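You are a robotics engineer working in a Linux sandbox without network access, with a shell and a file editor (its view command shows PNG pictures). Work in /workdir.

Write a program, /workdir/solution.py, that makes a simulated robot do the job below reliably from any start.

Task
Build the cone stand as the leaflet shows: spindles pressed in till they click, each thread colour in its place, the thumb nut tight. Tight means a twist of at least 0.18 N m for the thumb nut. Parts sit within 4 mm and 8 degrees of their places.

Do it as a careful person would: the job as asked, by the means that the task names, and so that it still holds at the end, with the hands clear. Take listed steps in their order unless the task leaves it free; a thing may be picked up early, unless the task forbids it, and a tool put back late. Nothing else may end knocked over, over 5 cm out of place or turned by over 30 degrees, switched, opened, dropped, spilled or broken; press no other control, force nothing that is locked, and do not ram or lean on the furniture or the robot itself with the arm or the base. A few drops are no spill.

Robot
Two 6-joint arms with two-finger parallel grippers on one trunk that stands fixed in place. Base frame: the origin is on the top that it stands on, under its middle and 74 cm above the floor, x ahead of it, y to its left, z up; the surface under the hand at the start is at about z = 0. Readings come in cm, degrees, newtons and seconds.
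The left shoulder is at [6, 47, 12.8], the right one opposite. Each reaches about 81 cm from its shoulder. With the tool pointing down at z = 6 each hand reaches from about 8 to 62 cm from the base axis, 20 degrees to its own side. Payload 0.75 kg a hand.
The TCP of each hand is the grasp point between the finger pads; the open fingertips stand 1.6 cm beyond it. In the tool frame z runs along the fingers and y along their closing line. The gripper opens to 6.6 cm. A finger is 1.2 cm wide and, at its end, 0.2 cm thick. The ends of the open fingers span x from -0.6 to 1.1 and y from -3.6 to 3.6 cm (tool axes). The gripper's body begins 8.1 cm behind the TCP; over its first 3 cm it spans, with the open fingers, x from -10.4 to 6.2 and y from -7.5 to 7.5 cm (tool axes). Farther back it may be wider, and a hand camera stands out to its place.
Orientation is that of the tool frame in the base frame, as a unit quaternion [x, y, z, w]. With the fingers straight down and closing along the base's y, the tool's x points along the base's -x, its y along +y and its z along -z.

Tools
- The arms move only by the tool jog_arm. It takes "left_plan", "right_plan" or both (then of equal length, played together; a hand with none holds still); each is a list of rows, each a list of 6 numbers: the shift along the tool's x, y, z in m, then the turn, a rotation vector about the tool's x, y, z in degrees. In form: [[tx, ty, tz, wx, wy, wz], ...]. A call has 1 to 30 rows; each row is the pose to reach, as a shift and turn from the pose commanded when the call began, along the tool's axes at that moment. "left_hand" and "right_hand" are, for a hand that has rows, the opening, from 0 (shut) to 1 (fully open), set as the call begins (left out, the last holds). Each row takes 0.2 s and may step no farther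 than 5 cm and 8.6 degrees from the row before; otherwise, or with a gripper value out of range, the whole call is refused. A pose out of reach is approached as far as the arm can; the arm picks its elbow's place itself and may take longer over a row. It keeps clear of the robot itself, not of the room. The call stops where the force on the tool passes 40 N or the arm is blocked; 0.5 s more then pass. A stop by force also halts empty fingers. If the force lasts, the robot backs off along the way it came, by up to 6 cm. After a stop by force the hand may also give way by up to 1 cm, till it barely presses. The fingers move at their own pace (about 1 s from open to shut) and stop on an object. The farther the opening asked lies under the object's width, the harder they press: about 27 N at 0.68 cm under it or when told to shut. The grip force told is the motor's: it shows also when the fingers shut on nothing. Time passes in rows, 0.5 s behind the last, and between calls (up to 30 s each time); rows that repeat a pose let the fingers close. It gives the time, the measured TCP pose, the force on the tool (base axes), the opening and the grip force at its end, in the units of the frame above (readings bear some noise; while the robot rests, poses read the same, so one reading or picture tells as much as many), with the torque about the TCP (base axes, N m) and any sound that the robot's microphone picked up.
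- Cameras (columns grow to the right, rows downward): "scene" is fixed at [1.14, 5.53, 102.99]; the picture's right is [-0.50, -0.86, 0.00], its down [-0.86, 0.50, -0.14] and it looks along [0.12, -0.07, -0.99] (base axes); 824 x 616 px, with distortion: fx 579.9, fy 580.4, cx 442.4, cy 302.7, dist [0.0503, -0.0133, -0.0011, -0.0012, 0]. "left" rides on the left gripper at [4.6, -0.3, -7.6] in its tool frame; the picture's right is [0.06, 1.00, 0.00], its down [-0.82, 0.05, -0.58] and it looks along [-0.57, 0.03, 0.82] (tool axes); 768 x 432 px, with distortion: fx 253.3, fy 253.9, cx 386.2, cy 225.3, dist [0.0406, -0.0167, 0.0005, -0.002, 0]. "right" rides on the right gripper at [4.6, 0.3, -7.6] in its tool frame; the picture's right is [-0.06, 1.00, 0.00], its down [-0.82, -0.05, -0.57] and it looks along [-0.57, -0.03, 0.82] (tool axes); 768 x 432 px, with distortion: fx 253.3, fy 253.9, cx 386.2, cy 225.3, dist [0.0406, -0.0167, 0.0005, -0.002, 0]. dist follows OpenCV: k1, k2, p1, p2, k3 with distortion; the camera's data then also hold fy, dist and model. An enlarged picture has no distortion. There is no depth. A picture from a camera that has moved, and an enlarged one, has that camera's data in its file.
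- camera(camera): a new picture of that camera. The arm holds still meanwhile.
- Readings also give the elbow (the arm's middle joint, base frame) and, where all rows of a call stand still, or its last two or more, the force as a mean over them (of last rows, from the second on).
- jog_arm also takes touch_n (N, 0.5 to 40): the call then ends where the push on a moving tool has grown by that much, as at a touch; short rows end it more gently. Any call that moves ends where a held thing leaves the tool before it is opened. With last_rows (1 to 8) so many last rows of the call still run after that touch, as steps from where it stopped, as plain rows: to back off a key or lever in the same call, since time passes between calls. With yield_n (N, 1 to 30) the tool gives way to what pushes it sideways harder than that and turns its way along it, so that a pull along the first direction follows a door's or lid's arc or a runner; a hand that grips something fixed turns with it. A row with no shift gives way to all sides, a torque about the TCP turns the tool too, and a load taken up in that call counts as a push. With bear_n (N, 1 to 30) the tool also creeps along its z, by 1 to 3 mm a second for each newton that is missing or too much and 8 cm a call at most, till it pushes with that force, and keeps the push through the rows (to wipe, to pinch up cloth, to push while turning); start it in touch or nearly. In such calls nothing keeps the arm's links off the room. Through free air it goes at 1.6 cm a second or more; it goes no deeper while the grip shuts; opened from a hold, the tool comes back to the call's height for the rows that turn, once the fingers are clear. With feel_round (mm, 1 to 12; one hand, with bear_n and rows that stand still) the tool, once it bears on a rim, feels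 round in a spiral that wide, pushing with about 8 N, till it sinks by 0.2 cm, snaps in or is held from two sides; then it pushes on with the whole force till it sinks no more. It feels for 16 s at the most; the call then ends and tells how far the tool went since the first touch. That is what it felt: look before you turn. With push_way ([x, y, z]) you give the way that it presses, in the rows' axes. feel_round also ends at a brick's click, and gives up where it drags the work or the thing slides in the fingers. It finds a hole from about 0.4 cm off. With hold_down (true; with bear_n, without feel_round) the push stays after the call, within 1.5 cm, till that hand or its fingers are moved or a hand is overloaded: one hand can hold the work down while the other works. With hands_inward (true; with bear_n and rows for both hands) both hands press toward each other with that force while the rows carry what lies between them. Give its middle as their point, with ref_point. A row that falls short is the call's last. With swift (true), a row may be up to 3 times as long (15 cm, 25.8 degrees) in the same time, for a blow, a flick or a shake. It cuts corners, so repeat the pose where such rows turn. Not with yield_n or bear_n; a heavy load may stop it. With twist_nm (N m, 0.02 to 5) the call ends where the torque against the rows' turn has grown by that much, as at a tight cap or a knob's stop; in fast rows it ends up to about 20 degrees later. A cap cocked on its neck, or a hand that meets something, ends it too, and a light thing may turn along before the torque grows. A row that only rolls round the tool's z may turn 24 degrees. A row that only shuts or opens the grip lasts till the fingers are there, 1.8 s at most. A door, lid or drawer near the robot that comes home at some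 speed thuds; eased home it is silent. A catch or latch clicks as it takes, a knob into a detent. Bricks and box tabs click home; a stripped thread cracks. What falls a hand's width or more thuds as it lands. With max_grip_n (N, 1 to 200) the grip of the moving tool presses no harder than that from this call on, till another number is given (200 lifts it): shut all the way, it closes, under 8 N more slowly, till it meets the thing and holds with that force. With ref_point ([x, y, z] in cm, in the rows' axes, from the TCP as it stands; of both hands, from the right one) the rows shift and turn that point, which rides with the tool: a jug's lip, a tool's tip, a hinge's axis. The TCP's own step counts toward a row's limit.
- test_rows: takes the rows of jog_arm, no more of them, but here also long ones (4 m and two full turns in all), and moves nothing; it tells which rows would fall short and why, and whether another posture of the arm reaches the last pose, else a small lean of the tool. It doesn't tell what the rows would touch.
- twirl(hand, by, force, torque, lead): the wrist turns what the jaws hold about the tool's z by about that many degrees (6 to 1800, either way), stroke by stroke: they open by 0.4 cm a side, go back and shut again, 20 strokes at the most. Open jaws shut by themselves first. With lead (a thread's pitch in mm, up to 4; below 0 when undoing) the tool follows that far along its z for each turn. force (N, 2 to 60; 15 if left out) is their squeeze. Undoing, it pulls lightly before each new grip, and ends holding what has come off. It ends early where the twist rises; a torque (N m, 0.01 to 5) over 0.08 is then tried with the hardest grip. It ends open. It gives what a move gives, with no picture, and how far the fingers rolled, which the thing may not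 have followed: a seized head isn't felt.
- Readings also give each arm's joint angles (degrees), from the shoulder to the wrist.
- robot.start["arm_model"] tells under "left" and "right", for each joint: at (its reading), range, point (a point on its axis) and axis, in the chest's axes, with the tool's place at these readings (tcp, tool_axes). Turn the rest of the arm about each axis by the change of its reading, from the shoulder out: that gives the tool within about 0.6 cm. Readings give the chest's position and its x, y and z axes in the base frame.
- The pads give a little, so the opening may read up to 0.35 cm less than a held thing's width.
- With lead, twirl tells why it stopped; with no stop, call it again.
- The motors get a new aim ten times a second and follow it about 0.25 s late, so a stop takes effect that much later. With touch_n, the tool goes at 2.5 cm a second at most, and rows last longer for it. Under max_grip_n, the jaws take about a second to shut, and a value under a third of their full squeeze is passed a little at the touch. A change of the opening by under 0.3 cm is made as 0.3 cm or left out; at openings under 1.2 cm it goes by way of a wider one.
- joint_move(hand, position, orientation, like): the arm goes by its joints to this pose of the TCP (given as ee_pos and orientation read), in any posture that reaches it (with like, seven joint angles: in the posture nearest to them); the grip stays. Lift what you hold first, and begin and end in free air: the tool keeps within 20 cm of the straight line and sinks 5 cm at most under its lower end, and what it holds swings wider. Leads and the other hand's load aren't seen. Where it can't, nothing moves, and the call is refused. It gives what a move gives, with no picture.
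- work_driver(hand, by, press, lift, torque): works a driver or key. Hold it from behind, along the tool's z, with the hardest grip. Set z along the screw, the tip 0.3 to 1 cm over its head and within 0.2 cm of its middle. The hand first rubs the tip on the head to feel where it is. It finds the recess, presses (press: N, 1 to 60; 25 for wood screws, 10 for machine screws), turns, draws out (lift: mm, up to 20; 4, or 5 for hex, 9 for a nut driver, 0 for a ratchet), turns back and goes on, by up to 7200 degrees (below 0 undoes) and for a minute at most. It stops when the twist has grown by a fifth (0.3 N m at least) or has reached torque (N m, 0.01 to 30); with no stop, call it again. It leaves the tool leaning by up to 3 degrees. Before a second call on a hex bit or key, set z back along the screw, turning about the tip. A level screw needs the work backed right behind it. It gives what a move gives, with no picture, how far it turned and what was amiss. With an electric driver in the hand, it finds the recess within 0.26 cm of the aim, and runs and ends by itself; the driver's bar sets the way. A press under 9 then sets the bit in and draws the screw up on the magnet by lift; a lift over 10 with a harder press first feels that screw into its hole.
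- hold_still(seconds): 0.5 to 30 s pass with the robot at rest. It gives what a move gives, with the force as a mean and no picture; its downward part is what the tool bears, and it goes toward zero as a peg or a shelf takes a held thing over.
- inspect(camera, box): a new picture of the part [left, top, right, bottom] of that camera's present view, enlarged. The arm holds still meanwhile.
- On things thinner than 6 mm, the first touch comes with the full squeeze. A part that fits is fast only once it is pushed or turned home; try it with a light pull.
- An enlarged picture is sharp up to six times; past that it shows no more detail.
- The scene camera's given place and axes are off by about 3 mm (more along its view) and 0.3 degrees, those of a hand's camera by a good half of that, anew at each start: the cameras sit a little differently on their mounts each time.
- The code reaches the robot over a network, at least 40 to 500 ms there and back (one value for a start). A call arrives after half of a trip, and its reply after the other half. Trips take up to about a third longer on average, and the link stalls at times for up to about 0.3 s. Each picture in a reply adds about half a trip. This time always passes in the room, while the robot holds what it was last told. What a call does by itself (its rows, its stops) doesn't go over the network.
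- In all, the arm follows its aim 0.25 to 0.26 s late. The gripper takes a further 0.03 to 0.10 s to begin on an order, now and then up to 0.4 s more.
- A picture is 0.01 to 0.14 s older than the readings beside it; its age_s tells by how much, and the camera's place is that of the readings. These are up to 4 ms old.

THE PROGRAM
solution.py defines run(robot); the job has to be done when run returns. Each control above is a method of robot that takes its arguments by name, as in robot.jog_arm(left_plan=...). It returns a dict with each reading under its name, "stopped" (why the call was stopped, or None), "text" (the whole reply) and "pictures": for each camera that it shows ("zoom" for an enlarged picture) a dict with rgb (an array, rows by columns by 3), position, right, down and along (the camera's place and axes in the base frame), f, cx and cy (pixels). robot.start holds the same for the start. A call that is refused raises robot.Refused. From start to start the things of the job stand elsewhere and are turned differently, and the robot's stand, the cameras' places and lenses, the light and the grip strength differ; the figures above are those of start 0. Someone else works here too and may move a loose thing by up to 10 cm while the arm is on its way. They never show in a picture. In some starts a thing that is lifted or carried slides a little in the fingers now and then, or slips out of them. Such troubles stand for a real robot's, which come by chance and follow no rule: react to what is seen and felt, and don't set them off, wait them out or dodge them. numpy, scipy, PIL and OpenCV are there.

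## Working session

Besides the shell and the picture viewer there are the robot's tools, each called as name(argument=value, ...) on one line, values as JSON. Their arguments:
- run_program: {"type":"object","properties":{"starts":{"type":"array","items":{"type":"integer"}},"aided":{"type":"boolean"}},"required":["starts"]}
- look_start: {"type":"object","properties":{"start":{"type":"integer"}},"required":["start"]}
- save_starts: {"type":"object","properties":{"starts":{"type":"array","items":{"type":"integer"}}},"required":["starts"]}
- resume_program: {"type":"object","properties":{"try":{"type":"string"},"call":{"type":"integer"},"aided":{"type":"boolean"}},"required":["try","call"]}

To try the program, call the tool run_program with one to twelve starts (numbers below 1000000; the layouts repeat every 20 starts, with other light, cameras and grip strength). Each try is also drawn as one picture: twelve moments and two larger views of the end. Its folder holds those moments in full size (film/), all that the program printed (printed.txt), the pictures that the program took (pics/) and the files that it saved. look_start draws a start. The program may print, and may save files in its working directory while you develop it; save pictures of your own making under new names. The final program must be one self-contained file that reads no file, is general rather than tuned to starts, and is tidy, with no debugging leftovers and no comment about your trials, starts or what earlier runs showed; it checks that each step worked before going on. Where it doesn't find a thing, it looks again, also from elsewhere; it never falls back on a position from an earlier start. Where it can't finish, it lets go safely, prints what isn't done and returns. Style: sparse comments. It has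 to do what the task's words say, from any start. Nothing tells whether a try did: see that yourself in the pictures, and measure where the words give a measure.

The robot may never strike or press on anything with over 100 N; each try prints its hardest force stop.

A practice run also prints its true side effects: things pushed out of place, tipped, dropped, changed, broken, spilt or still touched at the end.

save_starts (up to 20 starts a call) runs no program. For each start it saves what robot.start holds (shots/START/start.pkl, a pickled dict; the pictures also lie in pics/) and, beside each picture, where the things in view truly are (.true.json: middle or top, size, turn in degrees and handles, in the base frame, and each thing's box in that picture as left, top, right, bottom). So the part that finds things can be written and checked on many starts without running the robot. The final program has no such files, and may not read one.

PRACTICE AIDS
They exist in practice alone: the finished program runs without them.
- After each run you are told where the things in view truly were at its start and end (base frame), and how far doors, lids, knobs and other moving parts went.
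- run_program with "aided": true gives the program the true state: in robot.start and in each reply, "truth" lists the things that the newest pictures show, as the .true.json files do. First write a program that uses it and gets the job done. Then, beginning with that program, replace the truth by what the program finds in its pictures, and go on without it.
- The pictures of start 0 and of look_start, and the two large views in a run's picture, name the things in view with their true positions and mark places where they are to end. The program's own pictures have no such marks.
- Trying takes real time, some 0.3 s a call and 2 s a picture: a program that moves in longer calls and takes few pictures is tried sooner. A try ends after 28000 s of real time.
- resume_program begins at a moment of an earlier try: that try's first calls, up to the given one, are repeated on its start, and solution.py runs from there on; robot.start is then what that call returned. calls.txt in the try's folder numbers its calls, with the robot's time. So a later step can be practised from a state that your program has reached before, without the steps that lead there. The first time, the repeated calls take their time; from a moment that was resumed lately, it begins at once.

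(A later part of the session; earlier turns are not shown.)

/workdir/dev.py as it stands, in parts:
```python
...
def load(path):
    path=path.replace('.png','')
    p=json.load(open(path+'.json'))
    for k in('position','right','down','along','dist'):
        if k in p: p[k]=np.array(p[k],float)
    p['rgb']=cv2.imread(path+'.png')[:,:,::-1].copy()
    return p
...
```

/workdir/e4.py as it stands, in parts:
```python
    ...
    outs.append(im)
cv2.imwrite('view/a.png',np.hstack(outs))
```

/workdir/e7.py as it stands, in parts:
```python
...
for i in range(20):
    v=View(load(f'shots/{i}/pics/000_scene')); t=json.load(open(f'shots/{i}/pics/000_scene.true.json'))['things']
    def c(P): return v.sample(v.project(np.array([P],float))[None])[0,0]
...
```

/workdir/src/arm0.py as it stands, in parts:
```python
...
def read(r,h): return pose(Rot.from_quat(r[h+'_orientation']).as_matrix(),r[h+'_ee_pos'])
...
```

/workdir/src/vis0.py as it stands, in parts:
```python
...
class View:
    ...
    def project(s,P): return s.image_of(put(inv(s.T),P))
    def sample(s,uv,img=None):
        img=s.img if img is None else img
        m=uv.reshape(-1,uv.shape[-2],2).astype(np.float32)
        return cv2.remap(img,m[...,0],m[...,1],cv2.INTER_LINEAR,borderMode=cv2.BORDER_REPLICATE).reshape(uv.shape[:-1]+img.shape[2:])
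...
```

```bash
cd /workdir; ls; ls src; cat src/vis0.py; cat src/arm0.py
```

```text
cal1.pkl
dev.py
e1.py
e2.py
e3.py
e4.py
e5.py
e6.py
e7.py
mont.py
pics
runs
shots
solution.py
src
start0
view
arm0.py
kin.py
vis0.py
import numpy as np, cv2
from scipy.spatial.transform import Rotation as Rot
UP=np.array([0,0,1.])
def unit(v):
    v=np.asarray(v,float); return v/np.linalg.norm(v,axis=-1,keepdims=True)
def pose(R=None,p=(0,0,0)):
    T=np.eye(4); T[:3,3]=p
    if R is not None: T[:3,:3]=R
    return T
def inv(T): return pose(T[:3,:3].T,-T[:3,:3].T@T[:3,3])
def put(T,P): return np.asarray(P,float)@T[:3,:3].T+T[:3,3]
def turn(v): return Rot.from_rotvec(v,degrees=True).as_matrix()
def angles(R): return Rot.from_matrix(R).as_rotvec(degrees=True)
class View:
    def __init__(s,pic):
        s.rgb=pic['rgb']; s.h,s.w=s.rgb.shape[:2]
        s.img=cv2.GaussianBlur(s.rgb.astype(np.float32),(0,0),0.6)
        s.T=pose(Rot.from_matrix(np.column_stack([pic['right'],pic['down'],pic['along']])).as_matrix(),pic['position'])
        s.f=np.array([pic['f'],pic.get('fy',pic['f'])]); s.c=np.array([pic['cx'],pic['cy']]); s.dist=np.array(pic.get('dist',np.zeros(5)),float)
        s.hidden=np.zeros((s.h,s.w),np.uint8)
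    def image_of(s,C):
        z=np.maximum(C[...,2],1e-3); x,y=C[...,0]/z,C[...,1]/z
        r2=np.minimum(x*x+y*y,3.6); k1,k2,p1,p2,_=s.dist; g=1+k1*r2+k2*r2*r2
        return np.stack([x*g+2*p1*x*y+p2*(r2+2*x*x),y*g+p1*(r2+2*y*y)+2*p2*x*y],-1)*s.f+s.c
    def project(s,P): return s.image_of(put(inv(s.T),P))
    def sample(s,uv,img=None):
        img=s.img if img is None else img
        m=uv.reshape(-1,uv.shape[-2],2).astype(np.float32)
        return cv2.remap(img,m[...,0],m[...,1],cv2.INTER_LINEAR,borderMode=cv2.BORDER_REPLICATE).reshape(uv.shape[:-1]+img.shape[2:])
    def shows(s,uv,m=2):
        ok=(uv[...,0]>m)&(uv[...,0]<s.w-1-m)&(uv[...,1]>m)&(uv[...,1]<s.h-1-m)
        return ok&(s.hidden[np.clip(uv[...,1],0,s.h-1).astype(int),np.clip(uv[...,0],0,s.w-1).astype(int)]==0)
def line(a,b,out,sign,step=.5):
    a,b=np.array(a,float),np.array(b,float); n=step if isinstance(step,int) else max(2,int(np.linalg.norm(b-a)/step))
    t=(np.arange(n)[:,None]+.5)/n
    return np.hstack([a+(b-a)*t,np.tile(np.r_[unit(b-a),out,sign],(n,1))])
def ring(c,r,sign,n=20):
    a=np.arange(n)*2*np.pi/n; o=np.c_[np.cos(a),np.sin(a),0*a]
    return np.c_[np.asarray(c)+r*o,-o[:,1],o[:,0],0*a,o,np.full(n,sign)]
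def rect(c,hx,hy,sign,step=.5):
    k=[np.add(c,(x*hx,y*hy,0)) for x,y in((1,-1),(1,1),(-1,1),(-1,-1))]
    return np.vstack([line(k[i],k[(i+1)%4],o,sign,step) for i,o in enumerate(((1,0,0),(0,1,0),(-1,0,0),(0,-1,0)))])
def normals(v,M,E):
    C=put(M,E[:,:3]); uv=v.image_of(C)
    t=unit(v.image_of(C+.01*E[:,3:6]@M[:3,:3].T)-uv+1e-12); n=np.c_[t[:,1],-t[:,0]]
    n*=np.where(((v.image_of(C+.01*E[:,6:9]@M[:3,:3].T)-uv)*n).sum(1)<0,-1,1)[:,None]
    return uv,n,t,(C[:,2]>1)&v.shows(uv)
def search(v,uv,n,t,sign,reach):
    s=np.arange(-reach-1,reach+1.01,.5)
    q=uv[:,None]+n[:,None]*s[:,None]
    p=sum(v.sample(q+k*t[:,None]) for k in(-1,0,1))/3
    g=(p[:,:-2]-p[:,2:]); 
    m=np.linalg.norm(g,axis=2)/np.sqrt(p[:,1:-1].mean(2)+20)
    m=np.where(g.sum(2)*sign[:,None]<0,0,m)*v.shows(q[:,1:-1],0)
    pk=(m[:,1:-1]>=m[:,:-2])&(m[:,1:-1]>m[:,2:])
    sc=np.minimum(m[:,1:-1],4)**.7*pk*np.exp(-.5*(s[2:-2]/reach)**2)+1e-3*m[:,1:-1]*pk
    k=sc.argmax(1)+1; i=np.arange(len(k)); a,b,c=m[i,k-1],m[i,k],m[i,k+1]
    return s[k+1]+.25*(a-c)/np.minimum(a-2*b+c,-1e-6),b*pk[i,k-1]
def moved(T,d,about):
    R=turn(d[3:]); return pose(R,about-R@about+d[:3])@T
def fit(v,shape,T0,sig,reaches=(8,5,3,2,2),about=None):
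    about=T0[:3,3] if about is None else about
    d=np.zeros(6); W=inv(v.T)
    for reach in reaches:
        T=moved(T0,d,about); M=W@T; E=shape(inv(M)[:3,3])
        uv,n,t,ok=normals(v,M,E); E,uv,n,t=E[ok],uv[ok],n[ok],t[ok]
        if len(E)<6: return T0,0,0,None
        off,st=search(v,uv,n,t,E[:,9],reach)
        J=np.stack([((v.image_of(put(W@moved(T0,d+e*.01,about),E[:,:3]))-uv)*n).sum(1)/.01 for e in np.eye(6)],1)
        x=np.zeros(6); w0=np.clip((st-.4)/1.2,0,1)
        for c in(reach,reach/2,max(reach/4,.5),max(reach/6,.4)):
            w=w0/(1+((off-J@x)/c)**2)**2/.6**2
            H=J.T@(J*w[:,None])+np.diag(1/np.square(sig))
            x=np.linalg.solve(H,J.T@(w*off)-d/np.square(sig))
        d+=x
    r=off-J@x; good=(abs(r)<.8)&(st>.7)
    return moved(T0,d,about),good.mean(),good.sum(),(uv,n,off,good,np.sqrt(np.diag(np.linalg.inv(H))),r,E)
import pickle
JOINTS=[0,1,3,4,5,6]
def axes(yaw, tilt):
    a, t = np.radians([yaw, tilt])
    z = np.array([np.cos(a)*np.sin(t), np.sin(a)*np.sin(t), -np.cos(t)])
    y = np.array([-np.sin(a), np.cos(a), 0])
    return np.column_stack([np.cross(y, z), y, z])
def quat(R): return Rot.from_matrix(R).as_quat().tolist()
def slim(r): return {k: v for k, v in r.items() if k not in ('pictures', 'text', 'truth')}
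def gap(A,B): return np.r_[A[:3,3]-B[:3,3],angles(A[:3,:3]@B[:3,:3].T)]
class Kin:
    def __init__(s,start,h):
        m=start['arm_model'][h]; o=np.array(start['chest position'])
        s.at=np.array(m['at'])[JOINTS]; s.P=np.array(m['point'])[JOINTS]+o; s.A=unit(np.array(m['axis'])[JOINTS])
        s.T0=pose(Rot.from_matrix(np.array(m['tool_axes']).T).as_matrix(),np.array(m['tcp'])+o)
        s.lim=np.array(m['range'])[JOINTS]
    def chain(s,q):
        T=np.eye(4); ps=[];As=[]
        for p,a,R in zip(s.P,s.A,turn(s.A*(q-s.at)[:,None])):
            ps.append(put(T,p)); As.append(T[:3,:3]@a); T=T@pose(R,p-R@p)
        T=T@s.T0; ps,As=np.array(ps),np.array(As)
        return T,np.vstack([np.radians(np.cross(As,T[:3,3]-ps)).T,As.T]),ps
    def fk(s,q): return s.chain(q)[0]
    def ik(s,T,q):
        q=np.array(q,float); w=np.array([1,1,1,.3,.3,.3])
        for _ in range(60):
            F,J,_=s.chain(q); e=gap(T,F)*w
            if abs(e).max()<.003: return q
            J=J*w[:,None]; d=np.linalg.solve(J.T@J+1e-4*np.eye(6),J.T@e)
            q=np.clip(q+d*min(1,20/abs(d).max()),s.lim[:,0],s.lim[:,1])
def read(r,h): return pose(Rot.from_quat(r[h+'_orientation']).as_matrix(),r[h+'_ee_pos'])
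def row(A,B):
    D=inv(A)@B; return list(D[:3,3]/100)+list(angles(D[:3,:3]))
```

View /workdir/start0/pics/000_scene.png

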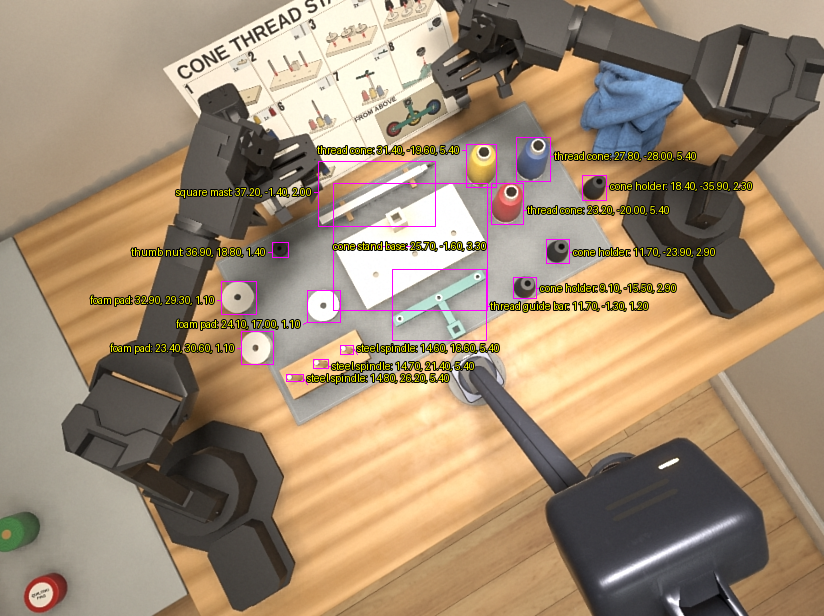

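```bash
cd /workdir; ls view | head -50; ls runs/002_start13/pics | head -30; cat dev.py mont.py; python3 -c "
import json
d=json.load(open('shots/3/pics/000_scene.true.json'))
print(type(d)); 
for t in (d if isinstance(d,list) else d.get('things',d)): print(t)
" | cut -c1-260
```

```text
a.png
b.png
c.png
fit_0_005_left.png
fit_0_007_left.png
fit_0_010_left.png
fit_0_012_left.png
fit_0_015_left.png
fit_0_017_left.png
fit_0_019_left.png
fit_0_021_left.png
fit_0_024_left.png
fit_0_026_left.png
fit_0_028_left.png
fit_0_032_left.png
fit_0_034_left.png
fit_0_060_right.png
fit_0_062_right.png
fit_0_064_right.png
fit_0_067_right.png
fit_0_069_right.png
fit_0_071_right.png
fit_0_074_right.png
fit_0_076_right.png
fit_0_078_right.png
fit_0_080_right.png
fit_0_083_right.png
fit_0_086_right.png
fit_0_088_right.png
fit_13_005_left.png
fit_13_007_left.png
fit_13_010_left.png
fit_13_012_left.png
fit_13_015_left.png
fit_13_017_left.png
fit_13_019_left.png
fit_13_022_left.png
fit_13_024_left.png
fit_13_026_left.png
fit_13_028_left.png
fit_13_032_left.png
fit_13_034_left.png
fit_13_060_right.png
fit_13_063_right.png
fit_13_065_right.png
fit_13_068_right.png
fit_13_070_right.png
fit_13_072_right.png
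fit_13_075_right.png
fit_13_077_right.png
000_left.json
000_left.png
000_right.json
000_right.png
000_scene.json
000_scene.png
003_scene.json
003_scene.png
004_zoom.json
004_zoom.png
005_zoom.json
005_zoom.png
006_zoom.json
006_zoom.png
007_zoom.json
007_zoom.png
008_zoom.json
008_zoom.png
009_zoom.json
009_zoom.png
010_zoom.json
010_zoom.png
011_zoom.json
011_zoom.png
012_zoom.json
012_zoom.png
013_zoom.json
013_zoom.png
014_zoom.json
014_zoom.png
import json,cv2,numpy as np,pickle,glob
np.set_printoptions(precision=2,suppress=True,linewidth=160)
def load(path):
    path=path.replace('.png','')
    p=json.load(open(path+'.json'))
    for k in('position','right','down','along','dist'):
        if k in p: p[k]=np.array(p[k],float)
    p['rgb']=cv2.imread(path+'.png')[:,:,::-1].copy()
    return p
def bp(p,u,v,z):
    d=p['along']+p['right']*(u-p['cx'])/p['f']+p['down']*(v-p['cy'])/p.get('fy',p['f'])
    return p['position']+d*(z-p['position'][2])/d[2]
def hgt(p,xy,u,v):
    d=p['along']+p['right']*(u-p['cx'])/p['f']+p['down']*(v-p['cy'])/p.get('fy',p['f'])
    s=(np.array(xy[:2])-p['position'][:2])@d[:2]/(d[:2]@d[:2])
    return p['position'][2]+s*d[2]
import sys,cv2,numpy as np
# usage: mont.py out cols width files...
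out,cols,w=sys.argv[1],int(sys.argv[2]),int(sys.argv[3])
ims=[]
for f in sys.argv[4:]:
    i=cv2.imread(f)
    if i is None: continue
    i=cv2.resize(i,(w,int(i.shape[0]*w/i.shape[1])),interpolation=cv2.INTER_AREA)
    cv2.putText(i,'/'.join(f.split('/')[-3:]).replace('/pics/',' ').replace('/film/',' ').replace('.png',''),(3,14),0,0.45,(0,0,255),1)
    ims.append(i)
h=max(i.shape[0] for i in ims)
ims=[np.pad(i,((0,h-i.shape[0]),(0,0),(0,0))) for i in ims]
while len(ims)%cols: ims.append(np.zeros_like(ims[0]))
cv2.imwrite(out,np.vstack([np.hstack(ims[k:k+cols]) for k in range(0,len(ims),cols)]))
<class 'dict'>
{'name': 'cone stand base', 'centre': [36.2, -2.2, 3.3], 'size': [24.0, 13.0, 5.4], 'yaw': -90.0, 'tilt': 0, 'foot_top_z': [0.6, 6.0], 'box': [357, 216, 552, 332]}
{'name': 'foam pad', 'centre': [35.9, 26.8, 1.1], 'size': [5.6, 5.3, 1.0], 'yaw': 155.0, 'tilt': 0, 'foot_top_z': [0.6, 1.6]}
{'name': 'cone holder', 'centre': [28.5, -27.3, 2.9], 'size': [3.8, 3.8, 4.5], 'yaw': 114.0, 'tilt': 0, 'foot_top_z': [0.6, 5.1], 'box': [629, 336, 662, 368]}
{'name': 'thread cone', 'centre': [32.0, -19.3, 5.4], 'size': [5.4, 5.4, 9.6], 'yaw': -90.0, 'tilt': 0, 'foot_top_z': [0.6, 10.2], 'box': [562, 286, 612, 340]}
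{'name': 'foam pad', 'centre': [34.9, 17.4, 1.1], 'size': [5.6, 5.3, 1.0], 'yaw': -77.0, 'tilt': 0, 'foot_top_z': [0.6, 1.6], 'box': [290, 273, 326, 287]}
{'name': 'cone holder', 'centre': [11.8, -33.6, 2.3], 'size': [3.8, 3.8, 4.5], 'yaw': 32.0, 'tilt': 0, 'foot_top_z': [0.0, 4.5], 'box': [671, 477, 709, 509]}
{'name': 'thread cone', 'centre': [38.9, -20.8, 5.4], 'size': [5.4, 5.4, 9.6], 'yaw': 179.0, 'tilt': 0, 'foot_top_z': [0.6, 10.2], 'box': [577, 235, 628, 290]}
{'name': 'foam pad', 'centre': [44.5, 31.8, 0.8], 'size': [5.6, 5.3, 1.0], 'yaw': 93.0, 'tilt': 7, 'foot_top_z': [0.0, 1.7], 'box': [190, 167, 233, 208]}
{'name': 'cone holder', 'centre': [31.7, -33.8, 2.9], 'size': [3.8, 3.8, 4.5], 'yaw': -136.0, 'tilt': 0, 'foot_top_z': [0.6, 5.1], 'box': [681, 317, 716, 350]}
{'name': 'thread cone', 'centre': [41.2, -31.6, 5.4], 'size': [5.4, 5.4, 9.6], 'yaw': 17.0, 'tilt': 0, 'foot_top_z': [0.6, 10.2], 'box': [660, 243, 711, 283]}
{'name': 'square mast', 'centre': [47.7, -1.8, 2.0], 'size': [1.4, 1.4, 23.1], 'yaw': 39.0, 'tilt': 90, 'foot_top_z': [1.3, 2.7], 'box': [385, 174, 548, 204]}
{'name': 'thread guide bar', 'centre': [22.2, -2.2, 1.2], 'size': [18.0, 8.6, 1.2], 'yaw': 90.0, 'tilt': 0, 'foot_top_z': [0.6, 1.8], 'box': [375, 336, 517, 413]}
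{'name': 'steel spindle', 'centre': [24.7, 25.3, 5.4], 'size': [1.0, 1.0, 8.5], 'yaw': 90.0, 'tilt': 0, 'foot_top_z': [1.1, 9.6], 'box': [210, 314, 233, 335]}
{'name': 'steel spindle', 'centre': [24.7, 20.5, 5.4], 'size': [1.0, 1.0, 8.5], 'yaw': 90.0, 'tilt': 0, 'foot_top_z': [1.1, 9.6], 'box': [251, 318, 270, 339]}
{'name': 'steel spindle', 'centre': [24.7, 15.7, 5.4], 'size': [1.0, 1.0, 8.5], 'yaw': 90.0, 'tilt': 0, 'foot_top_z': [1.1, 9.6], 'box': [291, 323, 309, 344]}
{'name': 'thumb nut', 'centre': [43.2, 16.3, 1.4], 'size': [2.6, 2.6, 1.5], 'yaw': 90.0, 'tilt': 0, 'foot_top_z': [0.6, 2.1]}
```

```bash
cd /workdir; cat e1.py; echo ------; cat e2.py; echo -----; cat e6.py
```

```text
from dev import *
import sys; sys.path.insert(0,'src')
from vis0 import *
BASE=np.vstack([rect((0,0,0),6.5,12,1)]+[ring((-1.7,y,0),.55,-1) for y in(-7.8,0,7.8)]+[rect((4.7,0,3.4),1.35,1.35,0,.3),rect((4.7,0,3.2),.75,.75,-1,.3)])
def hide(v):
    cv2.fillPoly(v.hidden,[np.array([(300,155),(305,190),(200,440),(0,440),(0,185)]),np.array([(462,168),(460,195),(550,440),(770,440),(770,215)])],1)
def coarse(v,T,R=36):
    E=BASE; best=(-1,)
    g=np.sqrt(cv2.GaussianBlur(v.img.mean(2),(0,0),1.5)+20)
    G=np.dstack([cv2.Sobel(g,cv2.CV_32F,1,0),cv2.Sobel(g,cv2.CV_32F,0,1)])*(v.hidden==0)[...,None]
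    T0=v.T.copy()
    for a in np.arange(-8,8.1,.7):
      for b in np.arange(-6,6.1,.7):
       for c in (-4,-2,0,2,4):
        Tc=T0@pose(turn((a,b,c)))
        uv,n,t,ok=normals(v,inv(Tc)@T,E)
        s=(np.clip(-(v.sample(uv,G)*n).sum(1)*E[:,9],-1,3)*ok).sum()
        if s>best[0]: best=(s,Tc)
    return best[1]
out={}
for st,c,yaw in((0,(25.7,-1.6),-1),(13,(26.2,-2.2),0),(5,(25.6,.3),0)):
    d=f'runs/003_start{st}/'
    log=pickle.load(open(d+'log.pkl','rb'))
    fs=[f for f in sorted(glob.glob(d+'pics/*.png')) if 'scene' not in f and '/000' not in f]
    T=pose(turn((0,0,yaw)),c+(2.6,)); rows=[]
    for f,L in zip(fs,log[1:]):
        v=View(load(f)); hide(v); T0=v.T.copy()
        v.T=coarse(v,T)
        T2,q,n,info=fit(v,lambda c:BASE,T,[2,2,2,5,5,5],(10,8,5,3,2,2),about=v.T[:3,3])
        Tc=T@inv(T2)@v.T
        h=L[0]; r=L[4]; tool=pose(Rot.from_quat(r[h+'_orientation']).as_matrix(),r[h+'_ee_pos'])
        X=inv(tool)@T0; true=Tc@inv(X)
        D=inv(tool)@true
        print(st,h[0],L[2],L[3],'q%.2f %3d'%(q,n),'world',true[:3,3]-tool[:3,3],angles(true[:3,:3]@tool[:3,:3].T),'tool',D[:3,3],angles(D[:3,:3])) if st!=5 else 0
        rows.append((h,r,tool,true,X,q,n))
        im=v.rgb[:,:,::-1].copy()
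        for p,nn,o,g in zip(*info[:4]): cv2.circle(im,tuple(np.round(p).astype(int)),1,(0,255,0) if g else (0,0,255),-1)
        cv2.imwrite('view/fit_%d_%s'%(st,f.split('/')[-1]),im)
    out[st]=(log[0],rows)
pickle.dump(out,open('cal1.pkl','wb'))
------
from dev import *
import sys; sys.path.insert(0,'src')
from vis0 import *
from scipy.optimize import least_squares
out=pickle.load(open('cal1.pkl','rb'))
J=[0,1,3,4,5,6]
def mk(m):
    at=np.array(m['at'])[J]; P=np.array(m['point'])[J]+[0,0,12.81]; A=unit(np.array(m['axis'])[J])
    T0=pose(Rot.from_matrix(np.array(m['tool_axes']).T).as_matrix(),np.array(m['tcp'])+[0,0,12.81])
    def fk(q,full=False):
        T=np.eye(4); ps=[];As=[]
        for p,a,d in zip(P,A,q-at):
            ps.append(put(T,p)); As.append(T[:3,:3]@a)
            R=turn(a*d); T=T@pose(R,p-R@p)
        return (T@T0,np.array(ps),np.array(As)) if full else T@T0
    return fk
def tau(fk,q):
    T,ps,As=fk(q,True)
    cs=[ps[0],(ps[1]+ps[2])/2,(ps[2]+ps[3])/2,(ps[3]+ps[4])/2,ps[5]*.5+ps[4]*.5,put(T,(-1.5,0,-9))]
    ms=[0,.8,.32,.41,.12,.6]
    return np.array([sum(m*9.81*np.cross((c-ps[j])/100,-UP)@As[j] for m,c in list(zip(ms,cs))[j:]) for j in range(6)])
if __name__=='__main__':
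  for st,(s,rows) in out.items():
    for h in('left','right'):
        fk=mk(s['arm_model'][h]); R=[r for r in rows if r[0]==h and r[5]>.6]
        qs=[np.array(r[1][h+'_joint angles'])[J] for r in R]
        e=np.array([np.r_[fk(q)[:3,3]-r[2][:3,3],angles(fk(q)[:3,:3]@r[2][:3,:3].T)] for q,r in zip(qs,R)])
        print(st,h,'fk err',abs(e).max(0))
        if st==0: print(R[0][4]); 
        def res(x):
            o=[]
            for q,r in zip(qs,R):
                t=tau(fk,q)
                T=fk(q+x[:6]+x[12:18]*np.tanh(t/.03))@inv(fk(q))@r[2]@pose(turn(x[9:12]),x[6:9])
                T=pose(turn((0,0,x[18])),(0,0,0))@pose(None,(-26,0,0))@T; T[0,3]+=26
                o+=list((T[:3,3]-r[3][:3,3])/.05)+list(angles(T[:3,:3]@r[3][:3,:3].T)/.2)
            return np.r_[o,x[:6]/3,x[6:9]/.15,x[9:12]/.2,x[12:18]/1,x[18]/.3]
        x=least_squares(res,np.zeros(19)).x; r=res(x)[:6*len(R)].reshape(-1,6)*np.r_[[.05]*3,[.2]*3]
        print('  off',x[:6],'mount',x[6:12],'back',x[12:18],x[18]); print('  rms',np.sqrt((r**2).mean(0)))
        if st==13 and h=='right': print(np.c_[r,[tau(fk,q) for q in qs]])
-----
from dev import *
exec(open('src/vis0.py').read()); exec(open('src/arm0.py').read())
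from scipy.optimize import least_squares
# nominal camera-in-tool
Xs={'left':[],'right':[]}; pics=[]
for i in range(20):
    s=pickle.load(open(f'shots/{i}/start.pkl','rb'))
    for h in Xs:
        v=View(s['pictures'][h]); X=inv(read(s,h))@v.T; Xs[h].append(np.r_[X[:3,3],angles(X[:3,:3])]); pics.append((v,h,6.6,(i,h)))
for h in Xs: print(h,np.mean(Xs[h],0).round(3).tolist(),np.std(Xs[h],0))
print('f range',min(p[0].f[0] for p in pics),max(p[0].f[0] for p in pics),{p[0].rgb.shape for p in pics})
XN={h:pose(turn(np.mean(Xs[h],0)[3:]),np.mean(Xs[h],0)[:3]) for h in Xs}
for st in(0,5):
    fs=sorted(glob.glob(f'runs/004_start{st}/pics/*left.png'))[1:]
    for f,g in zip(fs[:3],(6.6,3.3,1.0)): pics.append((View(load(f)),'left',g,(st,'left')))
def fingers(a,g):
    E=[]
    for s in(-1,1):
        E+=[line((a[0],s*(g/2+a[1]),1.6),(a[2],s*(g/2+a[3]),-1),(1,s,0),-1,16),
            line((a[0]-.2,s*(g/2+a[7]),a[8]),(a[4]+.2,s*(g/2+a[7]),a[8]),(0,-s,0),-1,8),
            line((a[4],s*(g/2+a[9]),1.6),(a[5],s*(g/2+a[6]),-4),(0,-s,0),-1,24)]
    return np.vstack(E)
a=np.array([1.1,.15,1.6,1.1,0,-2.2,.4,0,1.6,0])
keys=sorted({p[3] for p in pics}); m={k:np.zeros(6) for k in keys}
for it in range(5):
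    obs=[]
    for v,h,g,k in pics:
        v.T=XN[h]; T,q,n,info=fit(v,lambda c:fingers(a,g),np.eye(4),[.2,.2,.2,.15,.15,.15],(14,10,6,4,3) if it<2 else (10,6,3,2),about=XN[h][:3,3])
        E=fingers(a,g); uv,nn,t,ok=normals(v,inv(v.T)@T,E); off,st=search(v,uv,nn,t,E[:,9],5 if it<2 else 2)
        ok&=st>1; obs.append((uv+nn*off[:,None],nn,ok,len(E),q)); m[k]=T[:3,3]
    def res(x):
        o=[]
        for (v,h,g,k),(uv,nn,ok,N,q) in zip(pics,obs):
            E=fingers(x[:10],g); j=10+3*keys.index(k)
            if len(E)!=N: E=np.resize(E,(N,10))
            o.append(((v.project(E[:,:3]+x[j:j+3])-uv)*nn).sum(1)[ok]*(3 if g<6 else 1))
        return np.concatenate(o+[x[10:]/.05])
    import builtins
    _l=line
    r=least_squares(res,np.r_[a,np.concatenate([m[k] for k in keys])],loss='cauchy',f_scale=1,max_nfev=6); a=r.x[:10]
    print(a,np.mean([o[4] for o in obs]).round(2),np.median(abs(r.fun)).round(2),r.x[10:].reshape(-1,3).mean(0),r.x[10:].reshape(-1,3).std(0))
print({k:r.x[10+3*keys.index(k):][:3] for k in keys if k[0] in(0,5,13)})
```

```bash
cd /workdir; cat > e8.py <<'E'
from dev import *
exec(open('src/vis0.py').read())
ims=[]
for i in range(20):
    s=pickle.load(open(f'shots/{i}/start.pkl','rb')); v=View(s['pictures']['scene'])
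    tr=json.load(open(f'shots/{i}/pics/000_scene.true.json'))
    tr=tr if isinstance(tr,list) else tr['things']
    m=[t for t in tr if t['name']=='square mast']
    b=[t for t in tr if t['name']=='cone stand base'][0]['centre']
    o=np.array(b[:2])
    a=np.linspace(25,-25,400); t=np.linspace(34,-3,296)
    A,T=np.meshgrid(a,t)
    P=np.dstack([o[0]+16.5+T*np.cos(np.radians(58)),o[1]+A,T*np.sin(np.radians(58))])
    im=v.sample(v.project(P),v.rgb.astype(np.float32)).astype(np.uint8)[:,:,::-1].copy()
    cv2.putText(im,str(i),(3,20),0,.7,(0,0,255),2); ims.append(im)
cv2.imwrite('view/a.png',np.vstack([np.hstack(ims[k:k+4]) for k in range(0,20,4)]))
E
python3 e8.py; rm view/fit_*
```

```text
(no output)
```

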